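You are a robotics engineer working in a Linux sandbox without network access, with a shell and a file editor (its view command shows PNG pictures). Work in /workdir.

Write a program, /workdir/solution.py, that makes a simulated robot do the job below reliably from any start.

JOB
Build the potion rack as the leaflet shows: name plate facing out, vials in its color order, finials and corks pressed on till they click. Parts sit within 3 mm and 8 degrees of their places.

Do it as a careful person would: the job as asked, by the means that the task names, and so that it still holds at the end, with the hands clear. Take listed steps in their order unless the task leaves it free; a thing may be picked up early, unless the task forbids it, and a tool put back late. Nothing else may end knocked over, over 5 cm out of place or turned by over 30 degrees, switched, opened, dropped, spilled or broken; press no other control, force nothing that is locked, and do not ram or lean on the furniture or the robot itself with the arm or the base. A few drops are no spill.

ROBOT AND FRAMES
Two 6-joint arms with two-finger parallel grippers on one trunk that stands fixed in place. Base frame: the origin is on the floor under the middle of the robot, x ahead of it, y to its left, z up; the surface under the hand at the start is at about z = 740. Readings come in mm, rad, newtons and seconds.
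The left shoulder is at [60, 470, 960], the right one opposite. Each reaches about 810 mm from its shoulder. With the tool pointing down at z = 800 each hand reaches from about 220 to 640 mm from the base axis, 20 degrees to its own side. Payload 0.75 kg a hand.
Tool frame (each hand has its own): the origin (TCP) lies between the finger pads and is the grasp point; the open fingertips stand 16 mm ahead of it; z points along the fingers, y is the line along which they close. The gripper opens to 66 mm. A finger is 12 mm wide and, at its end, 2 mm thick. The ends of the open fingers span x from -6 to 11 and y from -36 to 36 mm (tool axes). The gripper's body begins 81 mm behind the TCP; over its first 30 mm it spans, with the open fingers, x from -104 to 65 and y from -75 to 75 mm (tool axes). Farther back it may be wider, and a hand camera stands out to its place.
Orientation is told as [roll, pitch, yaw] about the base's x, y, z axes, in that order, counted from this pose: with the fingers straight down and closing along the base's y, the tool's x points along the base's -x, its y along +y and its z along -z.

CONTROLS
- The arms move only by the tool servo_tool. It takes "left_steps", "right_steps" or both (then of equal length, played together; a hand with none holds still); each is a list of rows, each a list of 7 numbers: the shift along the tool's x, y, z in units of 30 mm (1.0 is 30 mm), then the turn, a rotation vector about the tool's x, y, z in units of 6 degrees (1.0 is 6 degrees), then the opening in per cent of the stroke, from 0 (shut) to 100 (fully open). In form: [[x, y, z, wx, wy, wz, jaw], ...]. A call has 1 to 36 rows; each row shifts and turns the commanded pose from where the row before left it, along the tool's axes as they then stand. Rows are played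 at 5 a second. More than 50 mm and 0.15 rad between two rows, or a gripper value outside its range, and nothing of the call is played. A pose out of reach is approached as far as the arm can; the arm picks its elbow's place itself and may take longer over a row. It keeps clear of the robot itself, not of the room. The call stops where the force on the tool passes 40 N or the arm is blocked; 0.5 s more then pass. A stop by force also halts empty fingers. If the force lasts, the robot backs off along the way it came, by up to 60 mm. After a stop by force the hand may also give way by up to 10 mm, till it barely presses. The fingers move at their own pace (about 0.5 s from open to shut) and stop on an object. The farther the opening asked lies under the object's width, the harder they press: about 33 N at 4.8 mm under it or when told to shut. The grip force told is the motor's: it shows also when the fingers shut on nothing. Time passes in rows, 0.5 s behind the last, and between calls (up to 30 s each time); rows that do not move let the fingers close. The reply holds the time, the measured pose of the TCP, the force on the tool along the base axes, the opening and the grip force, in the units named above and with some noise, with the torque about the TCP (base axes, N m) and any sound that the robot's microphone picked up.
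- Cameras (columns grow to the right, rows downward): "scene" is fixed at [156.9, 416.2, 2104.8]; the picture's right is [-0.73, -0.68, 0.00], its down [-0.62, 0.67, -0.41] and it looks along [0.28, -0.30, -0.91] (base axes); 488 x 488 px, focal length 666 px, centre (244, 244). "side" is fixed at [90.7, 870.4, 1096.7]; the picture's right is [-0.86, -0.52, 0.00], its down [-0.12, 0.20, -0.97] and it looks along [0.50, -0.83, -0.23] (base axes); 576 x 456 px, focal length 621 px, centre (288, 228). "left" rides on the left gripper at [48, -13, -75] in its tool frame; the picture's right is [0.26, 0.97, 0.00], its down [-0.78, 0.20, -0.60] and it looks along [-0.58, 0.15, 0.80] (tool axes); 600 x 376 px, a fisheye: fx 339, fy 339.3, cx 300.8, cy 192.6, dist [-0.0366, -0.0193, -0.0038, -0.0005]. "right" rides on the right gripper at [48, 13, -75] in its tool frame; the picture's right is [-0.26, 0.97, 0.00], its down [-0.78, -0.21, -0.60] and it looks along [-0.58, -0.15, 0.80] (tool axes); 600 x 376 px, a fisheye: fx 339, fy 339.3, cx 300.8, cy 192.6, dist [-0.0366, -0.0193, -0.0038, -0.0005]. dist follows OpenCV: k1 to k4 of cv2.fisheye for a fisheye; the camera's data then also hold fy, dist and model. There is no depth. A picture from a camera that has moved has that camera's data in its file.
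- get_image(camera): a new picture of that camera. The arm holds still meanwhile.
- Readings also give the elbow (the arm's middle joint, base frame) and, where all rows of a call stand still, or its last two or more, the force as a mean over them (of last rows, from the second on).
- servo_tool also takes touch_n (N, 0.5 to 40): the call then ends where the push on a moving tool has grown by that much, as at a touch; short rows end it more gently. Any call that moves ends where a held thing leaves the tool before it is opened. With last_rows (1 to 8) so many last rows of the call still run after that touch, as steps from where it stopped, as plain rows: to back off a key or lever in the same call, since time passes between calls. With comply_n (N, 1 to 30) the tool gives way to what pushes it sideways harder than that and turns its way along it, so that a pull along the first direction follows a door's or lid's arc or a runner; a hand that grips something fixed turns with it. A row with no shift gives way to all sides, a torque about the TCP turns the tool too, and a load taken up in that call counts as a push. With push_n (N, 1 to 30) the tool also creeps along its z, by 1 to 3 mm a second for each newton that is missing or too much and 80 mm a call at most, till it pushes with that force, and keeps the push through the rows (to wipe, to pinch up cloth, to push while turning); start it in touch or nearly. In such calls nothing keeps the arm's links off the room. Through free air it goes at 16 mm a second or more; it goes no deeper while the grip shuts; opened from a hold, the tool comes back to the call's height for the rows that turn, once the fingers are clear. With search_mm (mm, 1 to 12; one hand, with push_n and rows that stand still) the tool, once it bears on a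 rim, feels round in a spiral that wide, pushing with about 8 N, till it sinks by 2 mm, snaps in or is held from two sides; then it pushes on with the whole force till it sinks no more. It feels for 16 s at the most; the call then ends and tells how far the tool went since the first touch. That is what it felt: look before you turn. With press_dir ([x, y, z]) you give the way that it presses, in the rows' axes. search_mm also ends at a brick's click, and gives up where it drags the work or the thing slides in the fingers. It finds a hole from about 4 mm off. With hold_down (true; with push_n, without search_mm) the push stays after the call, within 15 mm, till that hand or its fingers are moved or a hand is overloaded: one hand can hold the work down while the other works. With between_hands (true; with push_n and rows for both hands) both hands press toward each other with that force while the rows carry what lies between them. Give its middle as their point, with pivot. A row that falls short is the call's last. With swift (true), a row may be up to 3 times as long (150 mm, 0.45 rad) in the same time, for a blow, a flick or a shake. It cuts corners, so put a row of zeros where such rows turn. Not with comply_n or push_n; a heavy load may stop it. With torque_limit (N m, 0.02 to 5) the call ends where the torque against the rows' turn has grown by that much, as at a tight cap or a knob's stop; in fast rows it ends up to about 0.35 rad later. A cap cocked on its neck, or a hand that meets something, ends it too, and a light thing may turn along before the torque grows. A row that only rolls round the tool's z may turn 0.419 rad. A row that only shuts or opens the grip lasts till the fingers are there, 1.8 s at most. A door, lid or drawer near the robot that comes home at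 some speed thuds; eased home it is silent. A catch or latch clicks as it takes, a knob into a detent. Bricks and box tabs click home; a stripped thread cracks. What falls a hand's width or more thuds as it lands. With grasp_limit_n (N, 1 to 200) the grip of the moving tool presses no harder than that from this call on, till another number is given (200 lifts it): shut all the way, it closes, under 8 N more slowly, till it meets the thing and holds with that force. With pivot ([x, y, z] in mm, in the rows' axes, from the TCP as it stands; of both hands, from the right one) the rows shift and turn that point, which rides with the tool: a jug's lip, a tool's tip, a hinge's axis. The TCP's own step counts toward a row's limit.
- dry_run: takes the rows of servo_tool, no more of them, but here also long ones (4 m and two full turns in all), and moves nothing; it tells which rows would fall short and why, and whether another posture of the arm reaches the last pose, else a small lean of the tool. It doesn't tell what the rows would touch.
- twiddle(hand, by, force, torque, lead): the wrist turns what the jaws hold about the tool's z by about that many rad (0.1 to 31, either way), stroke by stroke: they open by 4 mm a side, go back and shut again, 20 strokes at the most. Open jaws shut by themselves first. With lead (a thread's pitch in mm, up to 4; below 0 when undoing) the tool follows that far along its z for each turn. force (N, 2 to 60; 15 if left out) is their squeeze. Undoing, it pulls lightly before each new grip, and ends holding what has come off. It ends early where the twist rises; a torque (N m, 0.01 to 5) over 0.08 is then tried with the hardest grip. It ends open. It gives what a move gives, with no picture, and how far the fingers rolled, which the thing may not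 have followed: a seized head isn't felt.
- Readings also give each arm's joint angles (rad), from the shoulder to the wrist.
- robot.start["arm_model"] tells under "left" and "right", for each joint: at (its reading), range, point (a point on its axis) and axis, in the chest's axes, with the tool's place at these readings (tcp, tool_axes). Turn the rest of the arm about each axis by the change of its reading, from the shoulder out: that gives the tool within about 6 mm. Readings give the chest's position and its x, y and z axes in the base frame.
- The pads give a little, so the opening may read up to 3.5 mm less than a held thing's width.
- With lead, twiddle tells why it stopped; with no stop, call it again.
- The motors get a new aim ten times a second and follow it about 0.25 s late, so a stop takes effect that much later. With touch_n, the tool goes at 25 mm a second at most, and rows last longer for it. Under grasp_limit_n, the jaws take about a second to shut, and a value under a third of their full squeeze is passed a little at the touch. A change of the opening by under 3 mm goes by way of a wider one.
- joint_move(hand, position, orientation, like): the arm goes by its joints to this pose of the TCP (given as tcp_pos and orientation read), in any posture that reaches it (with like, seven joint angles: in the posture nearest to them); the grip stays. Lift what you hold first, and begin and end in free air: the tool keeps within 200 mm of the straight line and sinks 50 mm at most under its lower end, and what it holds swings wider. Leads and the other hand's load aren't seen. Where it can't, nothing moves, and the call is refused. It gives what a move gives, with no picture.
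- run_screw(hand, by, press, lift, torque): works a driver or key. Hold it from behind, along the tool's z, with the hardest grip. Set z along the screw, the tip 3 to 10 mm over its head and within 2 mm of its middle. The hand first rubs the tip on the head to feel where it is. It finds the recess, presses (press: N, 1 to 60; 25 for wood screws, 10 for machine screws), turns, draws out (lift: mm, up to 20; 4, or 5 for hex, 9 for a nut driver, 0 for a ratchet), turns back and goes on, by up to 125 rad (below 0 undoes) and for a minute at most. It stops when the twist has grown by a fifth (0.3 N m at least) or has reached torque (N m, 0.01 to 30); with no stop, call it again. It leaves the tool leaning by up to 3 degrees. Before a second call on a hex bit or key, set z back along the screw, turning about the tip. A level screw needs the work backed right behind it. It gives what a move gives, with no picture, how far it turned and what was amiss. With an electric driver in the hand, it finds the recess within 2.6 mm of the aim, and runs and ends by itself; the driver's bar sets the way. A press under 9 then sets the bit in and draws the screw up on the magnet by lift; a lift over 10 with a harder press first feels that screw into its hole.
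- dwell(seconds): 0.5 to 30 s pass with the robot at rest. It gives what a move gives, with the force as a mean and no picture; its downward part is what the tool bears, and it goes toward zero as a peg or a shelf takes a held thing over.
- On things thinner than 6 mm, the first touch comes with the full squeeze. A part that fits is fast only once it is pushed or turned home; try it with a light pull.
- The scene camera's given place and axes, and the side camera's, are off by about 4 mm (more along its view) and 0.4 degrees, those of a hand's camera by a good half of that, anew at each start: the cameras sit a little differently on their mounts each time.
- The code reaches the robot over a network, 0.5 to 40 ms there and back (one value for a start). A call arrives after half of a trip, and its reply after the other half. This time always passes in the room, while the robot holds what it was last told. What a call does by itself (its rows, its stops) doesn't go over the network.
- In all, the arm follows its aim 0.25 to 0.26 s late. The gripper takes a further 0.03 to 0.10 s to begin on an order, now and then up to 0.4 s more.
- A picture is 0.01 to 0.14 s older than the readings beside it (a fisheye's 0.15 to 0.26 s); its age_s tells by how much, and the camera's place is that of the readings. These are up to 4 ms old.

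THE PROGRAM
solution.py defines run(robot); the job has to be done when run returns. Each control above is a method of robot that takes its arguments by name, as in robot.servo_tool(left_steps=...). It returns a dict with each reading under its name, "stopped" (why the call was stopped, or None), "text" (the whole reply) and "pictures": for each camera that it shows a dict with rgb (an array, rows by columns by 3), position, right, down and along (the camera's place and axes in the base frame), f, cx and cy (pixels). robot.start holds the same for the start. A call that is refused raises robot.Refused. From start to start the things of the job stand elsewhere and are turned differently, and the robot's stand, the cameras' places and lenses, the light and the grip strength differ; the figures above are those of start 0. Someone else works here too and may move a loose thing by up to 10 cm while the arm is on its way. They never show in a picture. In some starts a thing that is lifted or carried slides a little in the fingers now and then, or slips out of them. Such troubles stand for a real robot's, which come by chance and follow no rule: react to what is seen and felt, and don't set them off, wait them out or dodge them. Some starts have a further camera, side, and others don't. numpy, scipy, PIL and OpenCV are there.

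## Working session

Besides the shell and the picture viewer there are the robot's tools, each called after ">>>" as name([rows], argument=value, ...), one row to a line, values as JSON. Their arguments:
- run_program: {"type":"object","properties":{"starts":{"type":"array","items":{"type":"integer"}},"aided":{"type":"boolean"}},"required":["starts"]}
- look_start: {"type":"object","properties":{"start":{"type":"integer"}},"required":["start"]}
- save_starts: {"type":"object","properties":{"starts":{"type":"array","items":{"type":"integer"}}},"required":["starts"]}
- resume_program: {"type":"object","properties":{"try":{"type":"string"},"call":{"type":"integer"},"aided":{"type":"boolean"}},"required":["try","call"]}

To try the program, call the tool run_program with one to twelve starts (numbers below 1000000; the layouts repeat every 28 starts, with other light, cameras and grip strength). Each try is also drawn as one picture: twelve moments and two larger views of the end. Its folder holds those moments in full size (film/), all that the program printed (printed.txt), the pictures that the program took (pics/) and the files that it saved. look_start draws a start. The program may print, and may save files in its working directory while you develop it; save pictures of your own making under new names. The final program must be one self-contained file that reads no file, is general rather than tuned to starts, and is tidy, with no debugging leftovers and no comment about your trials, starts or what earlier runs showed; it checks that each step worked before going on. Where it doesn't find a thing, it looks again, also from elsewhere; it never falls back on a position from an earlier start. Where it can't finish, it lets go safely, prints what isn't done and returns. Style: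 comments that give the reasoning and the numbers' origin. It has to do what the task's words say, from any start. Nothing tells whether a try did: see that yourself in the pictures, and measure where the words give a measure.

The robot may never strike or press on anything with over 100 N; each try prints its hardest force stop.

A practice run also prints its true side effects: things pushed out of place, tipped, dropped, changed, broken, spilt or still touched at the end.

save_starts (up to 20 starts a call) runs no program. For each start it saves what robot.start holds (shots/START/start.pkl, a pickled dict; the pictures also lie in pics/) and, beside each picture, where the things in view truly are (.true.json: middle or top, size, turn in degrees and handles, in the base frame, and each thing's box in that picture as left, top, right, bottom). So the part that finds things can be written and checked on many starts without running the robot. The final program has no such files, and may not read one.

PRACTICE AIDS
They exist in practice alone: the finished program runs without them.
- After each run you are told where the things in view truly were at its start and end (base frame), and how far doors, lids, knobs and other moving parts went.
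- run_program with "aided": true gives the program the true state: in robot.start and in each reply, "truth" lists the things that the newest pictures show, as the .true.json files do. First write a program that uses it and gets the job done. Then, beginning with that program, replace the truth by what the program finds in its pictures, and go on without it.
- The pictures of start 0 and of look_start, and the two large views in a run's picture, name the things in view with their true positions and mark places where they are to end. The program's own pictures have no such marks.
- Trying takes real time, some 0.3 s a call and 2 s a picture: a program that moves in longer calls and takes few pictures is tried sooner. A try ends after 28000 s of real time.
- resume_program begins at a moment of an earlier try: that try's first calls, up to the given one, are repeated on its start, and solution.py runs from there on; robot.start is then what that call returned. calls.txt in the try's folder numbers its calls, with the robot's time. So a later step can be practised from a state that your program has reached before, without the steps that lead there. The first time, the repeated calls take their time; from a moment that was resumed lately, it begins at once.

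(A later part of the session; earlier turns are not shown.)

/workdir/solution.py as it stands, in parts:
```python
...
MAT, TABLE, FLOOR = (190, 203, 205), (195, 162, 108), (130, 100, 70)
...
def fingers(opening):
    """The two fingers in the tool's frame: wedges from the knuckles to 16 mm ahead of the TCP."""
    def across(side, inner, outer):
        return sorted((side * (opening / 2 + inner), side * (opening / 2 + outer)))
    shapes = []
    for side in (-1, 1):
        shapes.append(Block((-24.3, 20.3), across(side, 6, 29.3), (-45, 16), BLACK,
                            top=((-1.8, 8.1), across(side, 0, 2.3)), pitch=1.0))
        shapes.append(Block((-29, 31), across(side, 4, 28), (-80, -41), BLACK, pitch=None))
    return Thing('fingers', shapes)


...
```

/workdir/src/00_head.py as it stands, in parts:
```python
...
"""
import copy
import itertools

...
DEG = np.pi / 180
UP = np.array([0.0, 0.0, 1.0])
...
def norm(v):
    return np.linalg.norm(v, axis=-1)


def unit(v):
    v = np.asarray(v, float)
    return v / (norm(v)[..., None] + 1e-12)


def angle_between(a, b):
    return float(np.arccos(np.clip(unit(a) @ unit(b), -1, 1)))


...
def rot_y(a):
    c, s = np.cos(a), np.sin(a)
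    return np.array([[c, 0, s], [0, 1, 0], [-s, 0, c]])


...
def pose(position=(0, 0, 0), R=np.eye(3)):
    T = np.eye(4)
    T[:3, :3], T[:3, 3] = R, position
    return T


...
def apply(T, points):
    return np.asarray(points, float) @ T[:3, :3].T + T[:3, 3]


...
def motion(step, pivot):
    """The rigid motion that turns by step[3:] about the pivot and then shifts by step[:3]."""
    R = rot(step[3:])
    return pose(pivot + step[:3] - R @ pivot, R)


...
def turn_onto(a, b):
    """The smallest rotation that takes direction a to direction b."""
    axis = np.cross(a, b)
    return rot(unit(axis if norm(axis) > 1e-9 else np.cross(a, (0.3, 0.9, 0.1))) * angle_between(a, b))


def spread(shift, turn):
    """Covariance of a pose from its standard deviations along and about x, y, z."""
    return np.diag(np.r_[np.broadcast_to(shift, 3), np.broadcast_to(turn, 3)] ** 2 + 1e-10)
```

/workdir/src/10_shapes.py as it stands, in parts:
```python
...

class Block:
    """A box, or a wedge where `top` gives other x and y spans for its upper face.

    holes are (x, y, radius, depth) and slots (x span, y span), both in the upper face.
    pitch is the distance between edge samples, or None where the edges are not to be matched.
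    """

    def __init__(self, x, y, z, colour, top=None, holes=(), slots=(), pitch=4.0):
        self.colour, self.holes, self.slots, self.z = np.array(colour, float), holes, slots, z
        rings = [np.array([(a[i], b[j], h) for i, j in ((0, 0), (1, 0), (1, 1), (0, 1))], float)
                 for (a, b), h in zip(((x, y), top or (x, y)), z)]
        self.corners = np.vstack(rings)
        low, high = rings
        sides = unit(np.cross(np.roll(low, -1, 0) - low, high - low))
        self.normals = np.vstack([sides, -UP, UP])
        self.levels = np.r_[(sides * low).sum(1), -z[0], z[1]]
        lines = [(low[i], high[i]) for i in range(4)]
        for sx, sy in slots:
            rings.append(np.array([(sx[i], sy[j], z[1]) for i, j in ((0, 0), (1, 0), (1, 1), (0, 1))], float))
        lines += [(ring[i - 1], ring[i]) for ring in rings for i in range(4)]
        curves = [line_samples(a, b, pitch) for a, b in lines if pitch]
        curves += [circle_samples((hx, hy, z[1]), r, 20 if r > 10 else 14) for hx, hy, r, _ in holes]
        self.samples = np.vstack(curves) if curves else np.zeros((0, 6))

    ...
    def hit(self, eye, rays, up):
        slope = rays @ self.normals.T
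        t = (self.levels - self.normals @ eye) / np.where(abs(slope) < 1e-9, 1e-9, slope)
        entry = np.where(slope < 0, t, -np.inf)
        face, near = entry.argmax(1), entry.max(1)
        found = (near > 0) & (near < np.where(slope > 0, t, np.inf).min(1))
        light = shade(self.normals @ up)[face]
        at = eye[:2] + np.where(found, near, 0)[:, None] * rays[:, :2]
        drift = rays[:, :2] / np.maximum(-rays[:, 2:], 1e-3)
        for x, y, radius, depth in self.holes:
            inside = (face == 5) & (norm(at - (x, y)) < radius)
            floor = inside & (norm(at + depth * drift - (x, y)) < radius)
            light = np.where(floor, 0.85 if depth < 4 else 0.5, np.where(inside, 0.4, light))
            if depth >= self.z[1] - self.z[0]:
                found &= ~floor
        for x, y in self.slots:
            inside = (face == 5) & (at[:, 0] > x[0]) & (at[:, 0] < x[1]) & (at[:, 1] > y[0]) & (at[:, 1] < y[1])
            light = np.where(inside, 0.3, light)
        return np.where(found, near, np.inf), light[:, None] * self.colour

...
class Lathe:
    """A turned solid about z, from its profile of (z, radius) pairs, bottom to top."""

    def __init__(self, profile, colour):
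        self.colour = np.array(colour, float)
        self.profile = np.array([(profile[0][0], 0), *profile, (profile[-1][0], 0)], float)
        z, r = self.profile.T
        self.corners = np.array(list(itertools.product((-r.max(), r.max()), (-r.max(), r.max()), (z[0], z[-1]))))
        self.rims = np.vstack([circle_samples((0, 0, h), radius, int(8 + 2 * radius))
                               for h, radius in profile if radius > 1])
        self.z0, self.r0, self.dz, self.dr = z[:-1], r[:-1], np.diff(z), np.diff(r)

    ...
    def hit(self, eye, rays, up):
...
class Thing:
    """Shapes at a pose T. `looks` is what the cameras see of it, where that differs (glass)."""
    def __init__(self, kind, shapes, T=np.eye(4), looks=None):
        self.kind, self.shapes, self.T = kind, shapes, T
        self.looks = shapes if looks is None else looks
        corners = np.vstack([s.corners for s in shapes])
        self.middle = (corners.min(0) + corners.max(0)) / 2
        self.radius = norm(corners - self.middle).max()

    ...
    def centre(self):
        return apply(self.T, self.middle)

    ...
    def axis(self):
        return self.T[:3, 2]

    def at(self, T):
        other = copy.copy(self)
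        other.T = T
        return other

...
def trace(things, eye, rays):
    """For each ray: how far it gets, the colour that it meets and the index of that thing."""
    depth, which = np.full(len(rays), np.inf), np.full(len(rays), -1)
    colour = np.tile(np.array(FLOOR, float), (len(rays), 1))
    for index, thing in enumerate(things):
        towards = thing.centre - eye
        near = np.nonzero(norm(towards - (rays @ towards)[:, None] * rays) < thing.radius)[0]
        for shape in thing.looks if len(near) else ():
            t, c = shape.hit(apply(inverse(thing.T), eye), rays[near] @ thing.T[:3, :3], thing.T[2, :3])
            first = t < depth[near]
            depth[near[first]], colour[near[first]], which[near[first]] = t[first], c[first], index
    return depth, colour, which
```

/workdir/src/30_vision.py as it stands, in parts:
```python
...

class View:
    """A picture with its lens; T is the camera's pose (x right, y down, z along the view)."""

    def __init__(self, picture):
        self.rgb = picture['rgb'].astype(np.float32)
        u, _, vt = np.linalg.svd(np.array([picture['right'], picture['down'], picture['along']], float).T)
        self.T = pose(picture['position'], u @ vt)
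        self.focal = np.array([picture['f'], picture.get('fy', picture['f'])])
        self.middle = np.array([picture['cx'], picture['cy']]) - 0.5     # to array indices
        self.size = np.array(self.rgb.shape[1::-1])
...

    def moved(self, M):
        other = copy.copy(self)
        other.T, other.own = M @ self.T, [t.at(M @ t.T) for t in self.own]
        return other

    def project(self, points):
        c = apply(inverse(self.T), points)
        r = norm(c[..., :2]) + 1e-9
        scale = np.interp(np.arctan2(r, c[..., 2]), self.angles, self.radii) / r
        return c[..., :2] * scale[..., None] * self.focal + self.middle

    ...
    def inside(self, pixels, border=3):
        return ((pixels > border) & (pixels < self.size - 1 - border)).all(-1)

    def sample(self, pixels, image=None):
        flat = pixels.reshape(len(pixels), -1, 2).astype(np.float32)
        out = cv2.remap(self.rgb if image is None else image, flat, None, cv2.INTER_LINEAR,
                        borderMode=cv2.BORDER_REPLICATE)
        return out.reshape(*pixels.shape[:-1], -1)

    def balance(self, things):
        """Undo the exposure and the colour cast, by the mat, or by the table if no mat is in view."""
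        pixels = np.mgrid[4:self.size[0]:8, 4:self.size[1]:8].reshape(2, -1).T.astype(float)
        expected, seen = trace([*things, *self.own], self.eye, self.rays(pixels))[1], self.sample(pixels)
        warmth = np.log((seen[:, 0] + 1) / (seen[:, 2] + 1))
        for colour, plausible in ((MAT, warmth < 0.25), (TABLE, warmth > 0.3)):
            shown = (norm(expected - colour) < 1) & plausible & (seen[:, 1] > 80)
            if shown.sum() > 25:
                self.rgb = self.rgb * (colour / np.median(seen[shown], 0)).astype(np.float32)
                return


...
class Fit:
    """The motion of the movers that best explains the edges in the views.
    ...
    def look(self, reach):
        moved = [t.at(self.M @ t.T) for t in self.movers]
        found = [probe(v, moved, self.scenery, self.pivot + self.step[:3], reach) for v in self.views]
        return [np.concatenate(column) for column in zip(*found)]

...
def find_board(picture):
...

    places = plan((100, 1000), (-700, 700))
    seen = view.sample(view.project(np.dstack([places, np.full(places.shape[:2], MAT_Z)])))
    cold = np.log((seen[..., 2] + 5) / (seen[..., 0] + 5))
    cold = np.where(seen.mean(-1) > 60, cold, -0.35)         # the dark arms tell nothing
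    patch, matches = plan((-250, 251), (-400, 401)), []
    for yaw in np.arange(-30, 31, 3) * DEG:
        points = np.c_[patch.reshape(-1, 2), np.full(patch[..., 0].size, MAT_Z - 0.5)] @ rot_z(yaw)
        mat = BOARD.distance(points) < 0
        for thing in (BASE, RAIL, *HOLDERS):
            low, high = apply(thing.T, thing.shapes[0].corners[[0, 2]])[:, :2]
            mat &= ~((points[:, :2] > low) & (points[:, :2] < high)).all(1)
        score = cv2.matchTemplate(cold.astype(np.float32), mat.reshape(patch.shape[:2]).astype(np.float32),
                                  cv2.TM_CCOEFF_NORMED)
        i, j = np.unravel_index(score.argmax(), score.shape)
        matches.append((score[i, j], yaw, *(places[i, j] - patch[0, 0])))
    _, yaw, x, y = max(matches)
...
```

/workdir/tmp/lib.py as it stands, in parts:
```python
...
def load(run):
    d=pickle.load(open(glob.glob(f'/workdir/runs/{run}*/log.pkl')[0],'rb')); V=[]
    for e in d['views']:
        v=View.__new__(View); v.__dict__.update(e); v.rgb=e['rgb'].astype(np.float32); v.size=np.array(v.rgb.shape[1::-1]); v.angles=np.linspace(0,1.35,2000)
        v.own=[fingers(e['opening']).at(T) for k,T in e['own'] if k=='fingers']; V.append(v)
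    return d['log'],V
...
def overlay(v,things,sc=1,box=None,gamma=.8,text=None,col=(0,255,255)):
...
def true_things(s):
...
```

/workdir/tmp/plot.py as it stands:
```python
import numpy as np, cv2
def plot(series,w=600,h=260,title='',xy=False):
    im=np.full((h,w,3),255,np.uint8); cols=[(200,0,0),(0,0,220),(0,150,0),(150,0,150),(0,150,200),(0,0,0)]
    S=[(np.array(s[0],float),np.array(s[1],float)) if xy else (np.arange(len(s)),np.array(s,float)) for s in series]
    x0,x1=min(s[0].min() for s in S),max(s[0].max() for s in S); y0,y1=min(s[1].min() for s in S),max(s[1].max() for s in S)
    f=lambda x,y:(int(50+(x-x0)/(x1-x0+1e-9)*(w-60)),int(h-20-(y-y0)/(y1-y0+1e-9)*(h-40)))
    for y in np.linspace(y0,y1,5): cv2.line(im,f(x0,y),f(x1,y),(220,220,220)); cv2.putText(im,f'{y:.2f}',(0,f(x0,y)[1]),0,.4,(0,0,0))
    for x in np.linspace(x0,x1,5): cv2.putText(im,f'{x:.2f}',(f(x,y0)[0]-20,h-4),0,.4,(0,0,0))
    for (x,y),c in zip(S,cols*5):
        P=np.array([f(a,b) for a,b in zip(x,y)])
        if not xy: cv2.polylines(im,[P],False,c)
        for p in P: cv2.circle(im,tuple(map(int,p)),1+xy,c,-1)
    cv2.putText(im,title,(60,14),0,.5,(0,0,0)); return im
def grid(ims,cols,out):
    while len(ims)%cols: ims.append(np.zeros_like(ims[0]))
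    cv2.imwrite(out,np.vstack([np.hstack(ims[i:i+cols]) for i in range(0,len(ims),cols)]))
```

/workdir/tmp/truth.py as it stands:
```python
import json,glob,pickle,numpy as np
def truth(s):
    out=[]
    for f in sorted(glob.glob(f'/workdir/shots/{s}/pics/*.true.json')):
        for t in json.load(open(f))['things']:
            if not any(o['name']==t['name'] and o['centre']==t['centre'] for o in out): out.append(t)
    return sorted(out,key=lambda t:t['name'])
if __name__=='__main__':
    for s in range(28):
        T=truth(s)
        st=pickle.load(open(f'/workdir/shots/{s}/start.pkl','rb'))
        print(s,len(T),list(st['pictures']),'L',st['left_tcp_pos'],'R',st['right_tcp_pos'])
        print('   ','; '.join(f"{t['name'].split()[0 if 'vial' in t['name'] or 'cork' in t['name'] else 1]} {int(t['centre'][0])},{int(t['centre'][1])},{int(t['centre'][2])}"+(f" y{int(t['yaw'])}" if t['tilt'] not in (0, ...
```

View /workdir/tmp/a.png

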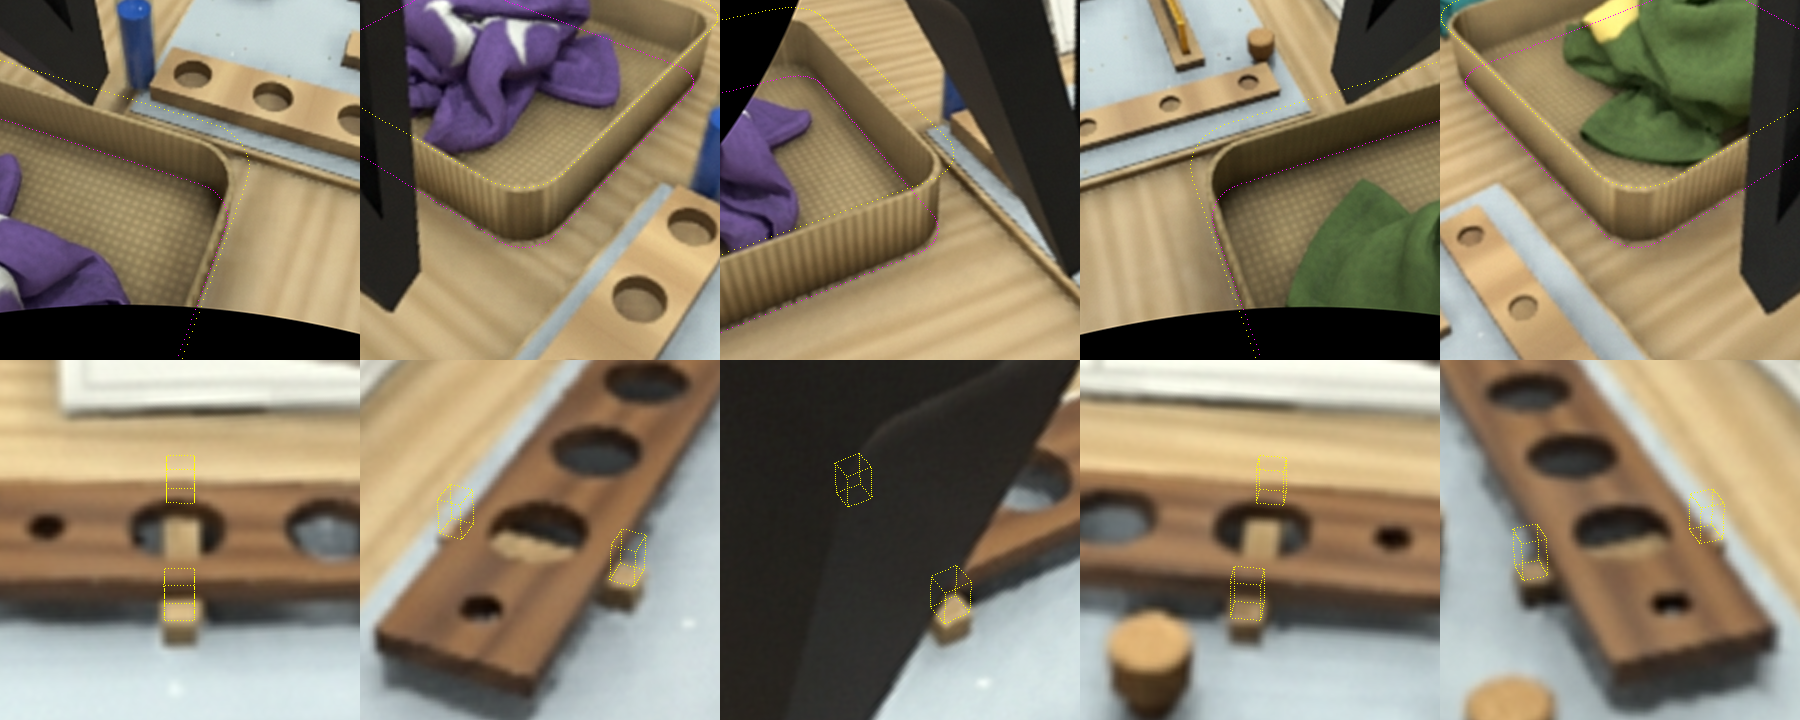

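```bash
cd /workdir && python3 - <<'E'
import re
p='src/10_shapes.py'; s=open(p).read()
s=s.replace('''class Block:
    """A box''','''def tint(rgb):
    """Red and blue against green, and brightness, as logarithms; the 25 calms the grain of dark pixels."""
    rgb = np.asarray(rgb, np.float32) + 25
    return np.log(np.stack([rgb[..., 0] / rgb[..., 1], rgb[..., 2] / rgb[..., 1], rgb.mean(-1)], -1))


class Material:
    """`lit` is its RGB lit from above, `usual` its median RGB over all sides. `spreads` are the
    standard deviations of its tint: along its hue, across its hue, and in brightness."""

    def __init__(self, lit, usual, spreads):
        self.lit, self.mean = np.array(lit, float), tint(usual)
        a, b = unit(self.mean[:2])
        self.whiten = (np.array([[a, -b, 0], [b, a, 0], [0, 0, 1]]) / spreads).astype(np.float32)

    def likelihood(self, tints):
        """Student's densities, whose long tails allow for shadows and glints."""
        z = ((tints - self.mean) @ self.whiten) ** 2
        return np.linalg.det(self.whiten) / 16 / (1 + (z[..., 0] + z[..., 1]) / 6) ** 4 / (1 + z[..., 2] / 3) ** 2


class Block:
    """A box''')
s=s.replace("def __init__(self, x, y, z, colour, top=None","def __init__(self, x, y, z, material, top=None")
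s=s.replace("self.colour, self.holes, self.slots, self.z = np.array(colour, float), holes, slots, z","self.material, self.holes, self.slots, self.z = material, holes, slots, z")
s=s.replace("def __init__(self, profile, colour):\n        self.colour = np.array(colour, float)","def __init__(self, profile, material):\n        self.material = material")
s=s.replace("* self.colour","* self.material.lit")
s=s.replace("colour = np.tile(np.array(FLOOR, float), (len(rays), 1))","colour = np.tile(CLUTTER.lit, (len(rays), 1))")
s=s.replace("        self.looks = shapes if looks is None else looks\n","        self.looks = shapes if looks is None else looks\n        self.material = self.looks[0].material\n")
open(p,'w').write(s)
p='src/30_vision.py'; s=open(p).read()
s=s.replace("for colour, plausible in ((MAT, warmth < 0.25), (TABLE, warmth > 0.3)):","for colour, plausible in ((MAT.lit, warmth < 0.25), (TABLE.lit, warmth > 0.3)):")
s=s.replace("mat = BOARD.distance(points) < 0","mat = WORK_MAT.distance(points) < 0")
s=s.replace('''    def sample(self, pixels, image=None):
        flat = pixels.reshape(len(pixels), -1, 2).astype(np.float32)
        out = cv2.remap(self.rgb if image is None else image, flat, None, cv2.INTER_LINEAR,
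                        borderMode=cv2.BORDER_REPLICATE)
        return out.reshape(*pixels.shape[:-1], -1)
''','''    def sample(self, pixels):
        return interpolate(self.rgb, pixels)
''')
s=s.replace('''class View:
''','''def interpolate(image, pixels):
    flat = pixels.reshape(len(pixels), -1, 2).astype(np.float32)
    return cv2.remap(image, flat, None, cv2.INTER_LINEAR, borderMode=cv2.BORDER_REPLICATE).reshape(
        *pixels.shape[:-1], -1)


class View:
''',1)
open(p,'w').write(s)
E
cat > src/20_kit.py <<'E'


# ---------------------------------------------------------------------------------------------
# The kit and the work place. Sizes and colours are measured from pictures of them.
# ---------------------------------------------------------------------------------------------

MAT = Material((190, 203, 205), (185, 198, 200), (0.02, 0.012, 0.2))
TABLE = Material((195, 172, 128), (185, 163, 121), (0.032, 0.013, 0.2))
PINE = Material((208, 177, 129), (175, 147, 104), (0.045, 0.02, 0.3))
WALNUT = Material((150, 114, 82), (120, 91, 65), (0.055, 0.02, 0.3))
DARK_WOOD = Material((130, 95, 66), (81, 59, 40), (0.075, 0.025, 0.22))
CORK = Material((190, 152, 98), (145, 113, 71), (0.036, 0.016, 0.3))
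BRASS = Material((190, 135, 25), (138, 98, 21), (0.18, 0.045, 0.2))
BLACK = Material((45, 45, 45), (36, 34, 31), (0.06, 0.04, 0.3))
PAPER = Material((235, 235, 228), (215, 215, 207), (0.04, 0.02, 0.2))
CLUTTER = Material((130, 110, 80), (120, 103, 76), (0.2, 0.12, 0.5))        # whatever else there is
POTIONS = dict(red=Material((200, 55, 50), (128, 58, 52), (0.2, 0.08, 0.2)),
               yellow=Material((215, 185, 40), (160, 133, 44), (0.24, 0.045, 0.22)),
               green=Material((55, 155, 70), (60, 108, 59), (0.19, 0.1, 0.18)),
               blue=Material((50, 98, 195), (58, 81, 124), (0.19, 0.07, 0.22)),
               purple=Material((130, 68, 175), (93, 63, 111), (0.2, 0.06, 0.2)))

TABLE_Z, MAT_Z, BASE_Z = 740.0, 751.0, 769.0
TABLE_EDGE = -204.0
SEAT_Y = 43.0 * np.array([2, 1, 0, -1, -2])     # the leaflet's order, red to purple, runs left to right
POST_Y = np.array([122.0, -122.0])
SLOT_X = -40.0


def bar(x, y, top, material, **cuts):
    return Thing('fixture', [Block(x, y, (MAT_Z, top), material, **cuts)])


def basket(side):
    """A cloth basket beside the board, with round corners; the cloth is heaped over its rim."""
    def span(near, far):
        return sorted((side * near, side * far))
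    body = [Block((63, 307), span(388, 651), (TABLE_Z, 786), CLUTTER),
            Block((92, 278), span(359, 651), (TABLE_Z, 786), CLUTTER),
            Block((90, 280), span(390, 620), (786, 820), CLUTTER, top=((130, 240), span(440, 570)))]
    corner = Lathe([(TABLE_Z, 29), (786, 29)], CLUTTER)
    return [Thing('basket', body)] + [Thing('basket', [corner], pose((x, side * 388, 0))) for x in (92, 278)]


TABLE_TOP = Thing('table', [Block((TABLE_EDGE, 600), (-650, 650), (705, TABLE_Z), TABLE, pitch=None)])
BOARD = Thing('board', [Block((-153, 163), (-329, 329), (TABLE_Z, MAT_Z - 1), PINE, pitch=None)])
WORK_MAT = Thing('board', [Block((-150.3, 160.6), (-326.1, 326.1), (MAT_Z - 1, MAT_Z), MAT)])
BASE = bar((-53, 35), (-140, 140), BASE_Z, WALNUT, slots=[((SLOT_X - 2.9, SLOT_X + 2.9), (-40.5, 40.5))],
           holes=[(0, y, 13.7, 3) for y in SEAT_Y] + [(0, y, 5.2, 10) for y in POST_Y])
HOLDERS = [bar((90.3, 150.3), (105.2, 114.8), 761, PINE), bar((90.3, 150.3), (-64.8, -55.2), 761, PINE),
           bar((78.3, 102.2), (-255, -155), 759, PINE),
           bar((-135, 145), (-305.3, -275.3), 758.7, PINE, holes=[(5 + 60 * i, -290.3, 7.7, 4) for i in range(-2, 3)]),
           bar((-140, 150), (268, 312), 767, PINE, holes=[(5 + 60 * i, 290, 14, 13) for i in range(-2, 3)]),
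           bar((-85, 25), (195, 225), 764, PINE, holes=[(x, 210, 5.6, 10) for x in (5, -65)])]
FIXTURES = [TABLE_TOP, BOARD, WORK_MAT, BASE, *HOLDERS]
BASKETS = basket(1) + basket(-1)
# An A3 card that leans back by 30 degrees behind the board; the pose is where the search begins.
LEAFLET = Thing('leaflet', [Block((0, 2), (-210, 210), (0, 297), PAPER, pitch=6.0)],
                pose((220, 0, TABLE_Z + 1), rot_y(30 * DEG)))

RAIL = Thing('rail', [Block((-22, 22), (-140, 140), (0, 8), WALNUT,
                            holes=[(0, y, 13.7, 8) for y in SEAT_Y] + [(0, y, 5.2, 8) for y in POST_Y])],
             pose((120, 25, 761)))
PLATE = Thing('plate', [Block((-2.5, 2.5), (-40, 40), (0, 34), BRASS)], pose((90, -205, 754)))
POST = Thing('post', [Lathe([(0, 3.6), (1.2, 4.6), (9, 4.6), (9, 9.8), (15.5, 9.8), (17, 7.6), (23, 8.9), (29, 9.6),
                             (34, 8.9), (38, 7.4), (39.5, 9.8), (46, 9.8), (46, 4.6), (64.6, 4.6), (66, 3.4)],
                            DARK_WOOD)])
FINIAL = Thing('finial', [Lathe([(0, 11), (13.5, 12), (21, 10), (27, 6.3), (30.2, 2.6), (31, 0.5)], BRASS)])
STOPPER = Thing('cork', [Lathe([(0, 4.8), (3, 6.3), (10, 6.5), (10, 10.4), (23, 10.5), (24, 9.6)], CORK)])
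VIALS = {name: Thing(name, [Lathe([(0, 13), (72, 13), (77, 9.7), (88, 10.3)], MAT)],
                     looks=[Lathe([(2.5, 10.6), (66, 10.6)], potion)])
         for name, potion in POTIONS.items()}
ROUND_PARTS = [*VIALS.values(), *[FINIAL] * 2, *[POST] * 2, *[STOPPER] * 5]


def fingers(opening):
    """The two fingers in the tool's frame: wedges from the knuckles to 16 mm ahead of the TCP."""
    def across(side, inner, outer):
        return sorted((side * (opening / 2 + inner), side * (opening / 2 + outer)))
    shapes = []
    for side in (-1, 1):
        shapes.append(Block((-24.3, 20.3), across(side, 6, 29.3), (-45, 16), BLACK,
                            top=((-1.8, 8.1), across(side, 0, 2.3)), pitch=1.0))
        shapes.append(Block((-29, 31), across(side, 4, 28), (-80, -41), BLACK, pitch=None))
    return Thing('fingers', shapes)


def ground(places):
    """The height of the fixtures at these places (x, y), down to the floors of their holes."""
    places = np.asarray(places, float)[..., :2]
    height = np.full(places.shape[:-1], TABLE_Z)
    for block in (thing.shapes[0] for thing in FIXTURES):
        height = np.where(((places > block.corners[0, :2]) & (places < block.corners[2, :2])).all(-1),
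                          block.z[1], height)
        for x, y, radius, depth in block.holes:
            height = height - depth * (norm(places - (x, y)) < radius)
    return height
E
cat > src/35_find.py <<'E'


# ---------------------------------------------------------------------------------------------
# Finding loose parts by their colours
# ---------------------------------------------------------------------------------------------

class Colours:
    """A view at half its resolution, to weigh where it shows a material that nothing known explains."""

    def __init__(self, view):
        self.view = view
        self.tints = tint(cv2.resize(view.rgb, None, fx=0.5, fy=0.5, interpolation=cv2.INTER_AREA))
        self.rays = view.rays(np.indices(self.tints.shape[:2])[::-1].reshape(2, -1).T * 2 + 0.5)
        self.likelihood = functools.cache(lambda material: material.likelihood(self.tints))
        self.depth = functools.cache(
            lambda thing: trace([thing], view.eye, self.rays)[0].reshape(self.tints.shape[:2]).astype(np.float32))

    def evidence(self, material, things):
        """Per pixel: +1 for the material to -1 against it, and the distance to the known things."""
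        things = [*things, *self.view.own]
        depths = np.array([np.full(self.tints.shape[:2], 5000, np.float32), *map(self.depth, things)])
        which, materials = depths.argmin(0), [CLUTTER, *(thing.material for thing in things)]
        other = 0.1 * self.likelihood(CLUTTER)
        for shown in set(materials):
            where = np.array([m is shown for m in materials], np.uint8)[which]
            other = other + cv2.dilate(where, np.ones((3, 3))) * self.likelihood(shown)
        own = self.likelihood(material)
        return np.dstack([(own - other) / (own + other), cv2.erode(depths.min(0), np.ones((2, 2)))])


@functools.cache
def outlines(shape, count=60):
    """For each 6 degrees between a lathe's axis and the eye: points that evenly cover its outline,
    with the eye towards +x, and that outline's area."""
    middle, size = shape.corners.mean(0), norm(np.ptp(shape.corners, axis=0))
    scatter = (np.outer(np.arange(4000), (0.754878, 0.569840)) % 1 - 0.5) * size
    points, areas = [], []
    for R in map(rot_y, np.arange(0, 181, 6) * DEG):
        eye = middle + 2000 * R[:, 2]
        rays = unit(middle + scatter @ R[:, :2].T - eye)
        depth = shape.hit(eye, rays, UP)[0]
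        hits = np.nonzero(np.isfinite(depth))[0]
        points.append(eye + rays[hits[:count]] * depth[hits[:count], None])
        areas.append(size ** 2 * len(hits) / len(rays))
    return np.array(points), np.array(areas)


class Hunt:
    """Looks for one kind of round part in some views, in front of the known things."""

    def __init__(self, part, views, things):
        self.part, self.things = part, things
        self.views = [(view, view.colours.evidence(part.material, things)) for view in views]
        self.look = part.looks[0]
        self.middle = self.look.corners.mean(0)

    @staticmethod
    def weigh(view, evidence, points):
        """The evidence at these points, and its weight: none where hidden, less from afar."""
        pixels, distance = view.project(points), norm(points - view.eye)
        value, depth = np.moveaxis(interpolate(evidence, (pixels - 0.5) / 2), -1, 0)
        return value, (view.inside(pixels) & (depth > distance - 8)) * np.minimum((250 / distance) ** 2, 1.5)

    def support(self, centres, axes, views=None):
        """For each pose: the area (mm^2) that speaks for it less that against it, and the area seen."""
        points, areas = outlines(self.look)
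        total = np.zeros((2, len(centres)))
        for view, evidence in views or self.views:
            sight = unit(view.eye - centres)
            index = np.arccos(np.clip((sight * axes).sum(1), -1, 1)) / (6 * DEG)
            side = unit(np.cross(axes, sight) + 1e-9)
            frames = np.stack([np.cross(side, axes), side, axes], 1)
            value, weight = self.weigh(view, evidence,
                                       centres[:, None] + (points[np.rint(index).astype(int)] - self.middle) @ frames)
            total += np.interp(index, np.arange(len(areas)), areas) * np.array([(value * weight).mean(1),
                                                                               weight.mean(1)])
        return total

    def agreement(self, thing):
        """From +1, where all that is seen of the thing has its colour, to -1; and how many views' worth is seen."""
        gain, seen = self.support(apply(thing.T, [self.middle]), thing.axis[None])[:, 0]
        return gain / (seen + 1e-9), seen / outlines(self.look)[1].mean()

    def seeds(self, count, around=None, within=np.inf):
        """The most promising places, on the ground or (for tall parts) a little over it."""
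        places = np.stack(np.meshgrid(np.arange(TABLE_EDGE, 300, 4), np.arange(-520, 521, 4), indexing='ij'), -1)
        scores, layers = [], [np.dstack([places, ground(places) + h]) for h in {12, max(12, self.middle[2])}]
        for points in layers:
            value, weight = np.moveaxis([self.weigh(*view, points) for view in self.views], 1, 0)
            scores.append(cv2.GaussianBlur((value * weight).sum(0) / (weight.sum(0) + 0.4), (0, 0), 1))
        score, points = np.max(scores, 0), np.choose(np.argmax(scores, 0)[..., None], layers)
        score[norm(places - (0 if around is None else around[:2])) > within] = -1
        peaks = (score == cv2.dilate(score, np.ones((7, 7)))) & (score > 0)
        points = points[peaks][np.argsort(-score[peaks])]
        return points[np.min([thing.distance(points) for thing in self.things], 0) > 2][:count]

    def pose_near(self, seed):
        """The best pose near a place, with its score: chains of random steps climb from several guesses.
        The first chain stays upright on the ground and the second on its head."""
        rng, length = np.random.default_rng(0), np.ptp(self.look.corners[:, 2])
        views = sorted(self.views, key=lambda view: -self.weigh(*view, seed + 15 * np.eye(3))[1].sum())[:6]
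        stands = np.array([self.middle[2], 2 * self.part.middle[2] - self.middle[2]])

        def score(centres, axes):
            return self.support(centres.reshape(-1, 3), axes.reshape(-1, 3), views)[0].reshape(centres.shape[:-1])

        axes = unit(rng.standard_normal((400, 3)) * (1, 1, 0.6))
        centres = seed + axes * rng.uniform(-0.4, 0.4, (400, 1)) * length + rng.normal(0, 2.5, (400, 3))
        best = np.argsort(-score(centres, axes))[:5]
        centres, axes = np.vstack([seed, seed, centres[best]]), np.vstack([UP, -UP, axes[best]])
        for turn, size in enumerate(np.geomspace(4, 0.4, 12)):
            noise = rng.standard_normal((2, len(axes), 24, 3)) * size * np.linspace(0, 1.3, 24)[:, None]
            noise[1, :2] = 0
            trials, turned = centres[:, None] + noise[0], unit(axes[:, None] + noise[1] * 2.5 / length)
            trials[:2, :, 2] = ground(trials[:2]) + stands[:, None]
            scores = score(trials, turned)
            pick = np.arange(len(axes)), scores.argmax(1)
            centres, axes, scores = trials[pick], turned[pick], scores[pick]
            if turn == 4:       # the worst free chain goes on from the best one, end for end
                worst, top = 2 + scores[2:].argmin(), 2 + scores[2:].argmax()
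                centres[worst], axes[worst] = centres[top], -axes[top]
        # A free pose bends to the picture's flaws, so it has to be clearly better than a standing one.
        scores[:2] += 0.06 * abs(scores[:2])
        scores[1] *= self.part.kind == 'cork'
        k = scores.argmax()
        R = turn_onto(UP, axes[k])
        thing = self.part.at(pose(centres[k] - R @ self.middle, R))
        thing.scores = scores
        return scores[k], self.neck_up(thing) if thing.kind in POTIONS and k > 1 else thing

    def neck_up(self, vial):
        """The potion looks the same from both ends. The clear neck is the end that is higher,
        that isn't inside something else, and that shows greener than what lies beside it."""
        other = vial.at(vial.T @ pose(2 * self.middle, rot_y(np.pi)))
        votes = []
        for thing in (vial, other):
            neck, sums = apply(thing.T, np.outer(np.linspace(72, 86, 8), UP)), np.zeros(2)
            for view, evidence in self.views:
                side = unit(np.cross(thing.axis, view.eye - neck[0]))
                points = neck[:, None] + np.outer((-19, -16, -7, -3, 3, 7, 16, 19), side)
                warmth = tint(view.sample(view.project(points)))[..., 0]
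                weight = self.weigh(view, evidence, points)[1].min() * norm(np.cross(thing.axis, unit(view.eye - neck[0])))
                beside = [np.median(warmth[:, :2]), np.median(warmth[:, 6:])]
                if abs(beside[0] - beside[1]) < 0.04:
                    sums += weight * np.array([np.clip(np.mean(beside) - np.median(warmth[:, 2:6]), -0.05, 0.08), 1])
            room = min(t.distance(neck).min() for t in self.things)
            votes.append(sums[0] / (sums[1] + 0.5) / 0.02 + 6 * thing.axis[2] + 0.4 * min(room - 5, 0))
        vial.votes = other.votes = votes
        return (vial, other)[np.argmax(votes)]


def sharpened(thing, views, things):
    """The thing with its pose fitted to the edges in the views; one that stands stays standing."""
    stands = abs(thing.axis[2]) > 0.9999
    fit = Fit(views, [thing], things, thing.centre,
              spread((1.5, 1.5, 0), 0) if stands else spread(1.2, 1.5 / thing.radius))
    return thing.at(fit.M @ thing.T) if fit.share > 0.4 else thing


def find_parts(wanted, views, things, around=None, within=np.inf):
    """As many of the wanted round parts as the views clearly show, besides the known things."""
    found = []
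    for part, count in collections.Counter(wanted).items():
        hunt = Hunt(part, views, [*things, *found])
        guesses = sorted(map(hunt.pose_near, hunt.seeds(count + 2, around, within)), key=lambda guess: -guess[0])
        for _, thing in guesses:
            # What is taken explains its pixels, so that they can't count for a second guess.
            agreement, seen = hunt.agreement(thing)
            apart = all(t.distance(thing.centre) > 3 for t in hunt.things)
            thing.agreement = agreement, seen
            if count and apart and agreement > 0.2 and seen > 0.5:
                near = sorted(views, key=lambda view: -Hunt.weigh(view, dict(hunt.views)[view], thing.centre[None])[1])
                found.append(sharpened(thing, near[:3], hunt.things))
                hunt, count = Hunt(part, views, [*things, *found]), count - 1
            elif apart: REJECTED.append(thing)
    return found
REJECTED = []

def find_leaflet(views):
    """The leaflet's pose: its margin is white, and the table just in front of it and beside it is not."""
    rim = np.array([(0, y, 3) for y in range(-200, 201, 20)]
                   + [(0, y, z) for y in (-206, 206) for z in range(10, 120, 20)], float)
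    beyond = np.where(rim[:, 2:] > 5, rim * (1, 219 / 206, 1), rim - (8, 0, 4))
    rng, best = np.random.default_rng(0), np.zeros((1, 3))
    maps = [(view, view.colours.evidence(PAPER, FIXTURES)) for view in views]
    for size in np.geomspace(1, 0.04, 7):
        trials = best[rng.integers(0, len(best), 500)] + size * rng.standard_normal((500, 3)) * (30, 30, 8 * DEG)
        poses = [motion(np.r_[x, y, 0, 0, 0, yaw], LEAFLET.T[:3, 3]) @ LEAFLET.T for x, y, yaw in trials]
        score = 0
        for sign, points in ((1, rim), (-1, beyond)):
            points = np.array([apply(T, points) for T in poses])
            score += sign * sum(np.prod(Hunt.weigh(*view, points), 0).sum(1) for view in maps)
        best = trials[np.argsort(-score)[:15]]
    return LEAFLET.at(poses[score.argmax()])
E
python3 - <<'E'
p='/workdir/src/00_head.py'; s=open(p).read()
s=s.replace("import copy\nimport itertools","import collections\nimport copy\nimport functools\nimport itertools"); open(p,'w').write(s)
p='/workdir/src/30_vision.py'; s=open(p).read()
s=s.replace('''    def moved(self, M):''','''    @functools.cached_property
    def colours(self):
        return Colours(self)

    def moved(self, M):'''); open(p,'w').write(s)
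E
cat > tmp/t27.py <<'E'
exec(open('tmp/lib.py').read())
for s in map(int,sys.argv[1:]):
    log,V=load(f'011_start{s}'); TT=true_things(s); V=V[:14]; t0=time.time(); REJECTED.clear()
    lf=find_leaflet(V); t1=time.time(); known=[*FIXTURES,*BASKETS,lf,RAIL,PLATE]
    F=find_parts(ROUND_PARTS,V,known); print(s,len(F),'leaflet',lf.T[:2,3],np.arctan2(lf.T[1,0],lf.T[0,0]).round(2),'%.1f %.1f'%(t1-t0,time.time()-t1),'min agr %.2f'%min(f.agreement[0] for f in F),'rej',[(r.kind,round(float(r.agreement[0]),2)) for r in REJECTED if r.agreement[0]>0])
    E=[]
    for f in F:
        t=min((t for t in TT if t.kind==f.kind),key=lambda t:norm(t.centre-f.centre)); e=f.centre-t.centre; tilt=angle_between(f.axis,UP)/DEG; E.append(e)
        if norm(e)>2 or abs(tilt-t.tilt)>5 or t.odd: print('   ',f.kind,t.centre,'err',e,'tilt %d true %d'%(tilt,t.tilt),'axis',f.axis,np.array(f.agreement),(f.scores/f.scores.max())[:2],np.array(getattr(f,'votes',[])))
    print('    rms',np.sqrt(np.median(np.array(E)**2,0)))
    pickle.dump([(f.kind,f.T) for f in [lf,*F]],open(f'tmp/found{s}.pkl','wb'))
E
export OMP_NUM_THREADS=1; (python3 tmp/t27.py 28 29 30 > tmp/o1 2>&1 & python3 tmp/t27.py 33 47 49 > tmp/o2 2>&1; wait; cat tmp/o1 tmp/o2)
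```

```text
28 14 leaflet [194.12  -0.89] -0.01 2.3 9.3 min agr 0.50 rej [('red', 0.37), ('green', 0.25), ('blue', 0.3), ('purple', 0.12), ('post', 0.96), ('post', 0.84)]
    finial [-85. -15. 766.] err [ -0.39   0.07 -10.77] tilt 178 true 0 axis [-0.    0.02 -1.  ] [0.68 2.34] [0.99 0.  ] []
    rms [0.35 0.37 0.  ]
29 14 leaflet [243.52  27.89] -0.03 2.4 8.5 min agr 0.36 rej [('red', 0.31), ('red', 0.13), ('green', 0.14), ('blue', 0.37), ('post', 0.92), ('post', 0.86)]
    finial [ 196. -188.  752.] err [-0.49 -0.54  0.11] tilt 90 true 90 axis [ 1.    0.03 -0.01] [0.57 1.61] [0.81 0.  ] []
    cork [-134. -313.  763.] err [ 0.    0.07 -0.25] tilt 16 true 0 axis [-0.09 -0.26  0.96] [0.45 2.8 ] [0.99 0.6 ] []
    rms [0.24 0.2  0.  ]
30 13 leaflet [219.88 -22.93] 0.04 2.4 8.8 min agr 0.44 rej [('red', 0.89), ('blue', 0.22), ('blue', 0.16), ('purple', 0.03), ('purple', 0.0), ('post', 0.93), ('post', 0.85)]
    red [216. 252. 784.] err [-220.78    0.28   11.  ] tilt 0 true 0 axis [0. 0. 1.] [0.44 5.06] [1. 0.] []
    yellow [ 67. 347. 792.] err [-0.57 -0.51 -0.67] tilt 23 true 24 axis [0.02 0.4  0.91] [0.89 3.94] [0.5 0. ] [ 7.35 -9.3 ]
    finial [ 133. -228.  766.] err [  1.     1.54 -11.21] tilt 169 true 0 axis [ 0.07  0.17 -0.98] [0.69 2.3 ] [0.99 0.  ] []
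    rms [0.19 0.28 0.  ]
33 14 leaflet [199.38  63.4 ] 0.07 2.3 9.0 min agr 0.39 rej [('red', 0.58), ('green', 0.17), ('blue', 0.26), ('blue', 0.09), ('post', 0.88)]
    green [ 29. 380. 753.] err [-0.65  0.3   0.92] tilt 90 true 90 axis [-0.01  1.   -0.01] [0.93 4.3 ] [ 0.12 -0.  ] [-1.43  2.44]
    blue [-32. 386. 753.] err [ 0.32 -0.06  1.07] tilt 90 true 90 axis [ 0.03  1.   -0.01] [0.93 4.41] [ 0.06 -0.  ] [0.29 1.59]
    cork [  70. -125.  763.] err [ 0.98  0.65 -0.81] tilt 20 true 0 axis [-0.28 -0.2   0.94] [0.39 2.97] [0.96 0.72] []
    rms [0.29 0.21 0.  ]
47 14 leaflet [238.32   2.52] 0.08 2.4 8.2 min agr 0.50 rej [('red', 0.45), ('red', 0.02), ('green', 0.18), ('blue', 0.33), ('blue', 0.22), ('post', 0.87)]
    purple [126. 347. 792.] err [-0.   -0.14  0.28] tilt 21 true 21 axis [-0.    0.37  0.93] [0.92 3.61] [0.57 0.  ] [ 7.43 -9.43]
    finial [ 146. -165.  766.] err [ 0.13 -1.52 -8.17] tilt 167 true 0 axis [-0.02 -0.22 -0.98] [0.68 2.03] [0.99 0.  ] []
    post [-82. 377. 750.] err [0.59 1.44 0.34] tilt 89 true 90 axis [0.03 1.   0.01] [0.83 3.72] [ 0.11 -0.  ] []
    cork [ -98. -344.  750.] err [-0.47 -0.5  -0.52] tilt 65 true 64 axis [ 0.01 -0.91  0.41] [0.82 3.44] [0.78 0.96] []
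    cork [191.  35. 750.] err [ 0.51 -0.46 -0.26] tilt 93 true 90 axis [ 1.   -0.01 -0.06] [0.77 1.54] [0.71 0.89] []
    rms [0.23 0.35 0.  ]
49 14 leaflet [252.1  -72.28] 0.01 2.2 7.9 min agr 0.34 rej [('red', 0.44), ('green', 0.19), ('green', 0.03), ('blue', 0.39), ('post', 0.92)]
    post [183. 217. 773.] err [  83.44 -298.46    5.02] tilt 115 true 0 axis [-0.27 -0.86 -0.43] [0.83 1.47] [0.47 0.  ] []
    cork [ 191. -149.  750.] err [ 0.58 -0.51 -0.42] tilt 90 true 90 axis [ 1.    0.08 -0.02] [0.73 1.89] [0.68 0.88] []
    cork [-121.  -89.  763.] err [-0.11 -0.95  6.79] tilt 146 true 0 axis [ 0.21  0.51 -0.84] [0.38 2.17] [0.98 0.85] []
    rms [0.21 0.32 0.  ]
```

```bash
cd /workdir && cat > tmp/t28.py <<'E'
exec(open('tmp/lib.py').read())
s=int(sys.argv[1]); log,V=load(f'011_start{s}'); F=pickle.load(open(f'tmp/found{s}.pkl','rb')); known=[*FIXTURES,*BASKETS,LEAFLET.at(F[0][1]),RAIL,PLATE]
ims=[]
for k in map(int,sys.argv[2:]):
    v=V[k]; ims.append(overlay(v,[LEAFLET.at(F[0][1]),*BASKETS[:1],*BASKETS[3:4]],gamma=1))
    for m in(DARK_WOOD,CORK):
        e=v.colours.evidence(m,known)[...,0]; ims.append(cv2.resize(cv2.applyColorMap(((e+1)*127).astype(np.uint8),cv2.COLORMAP_JET),None,fx=2,fy=2,interpolation=0))
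grid(ims,3,'tmp/a.png')
E
OMP_NUM_THREADS=1 python3 tmp/t28.py 49 7 8 9
```

```text
(no output)
```

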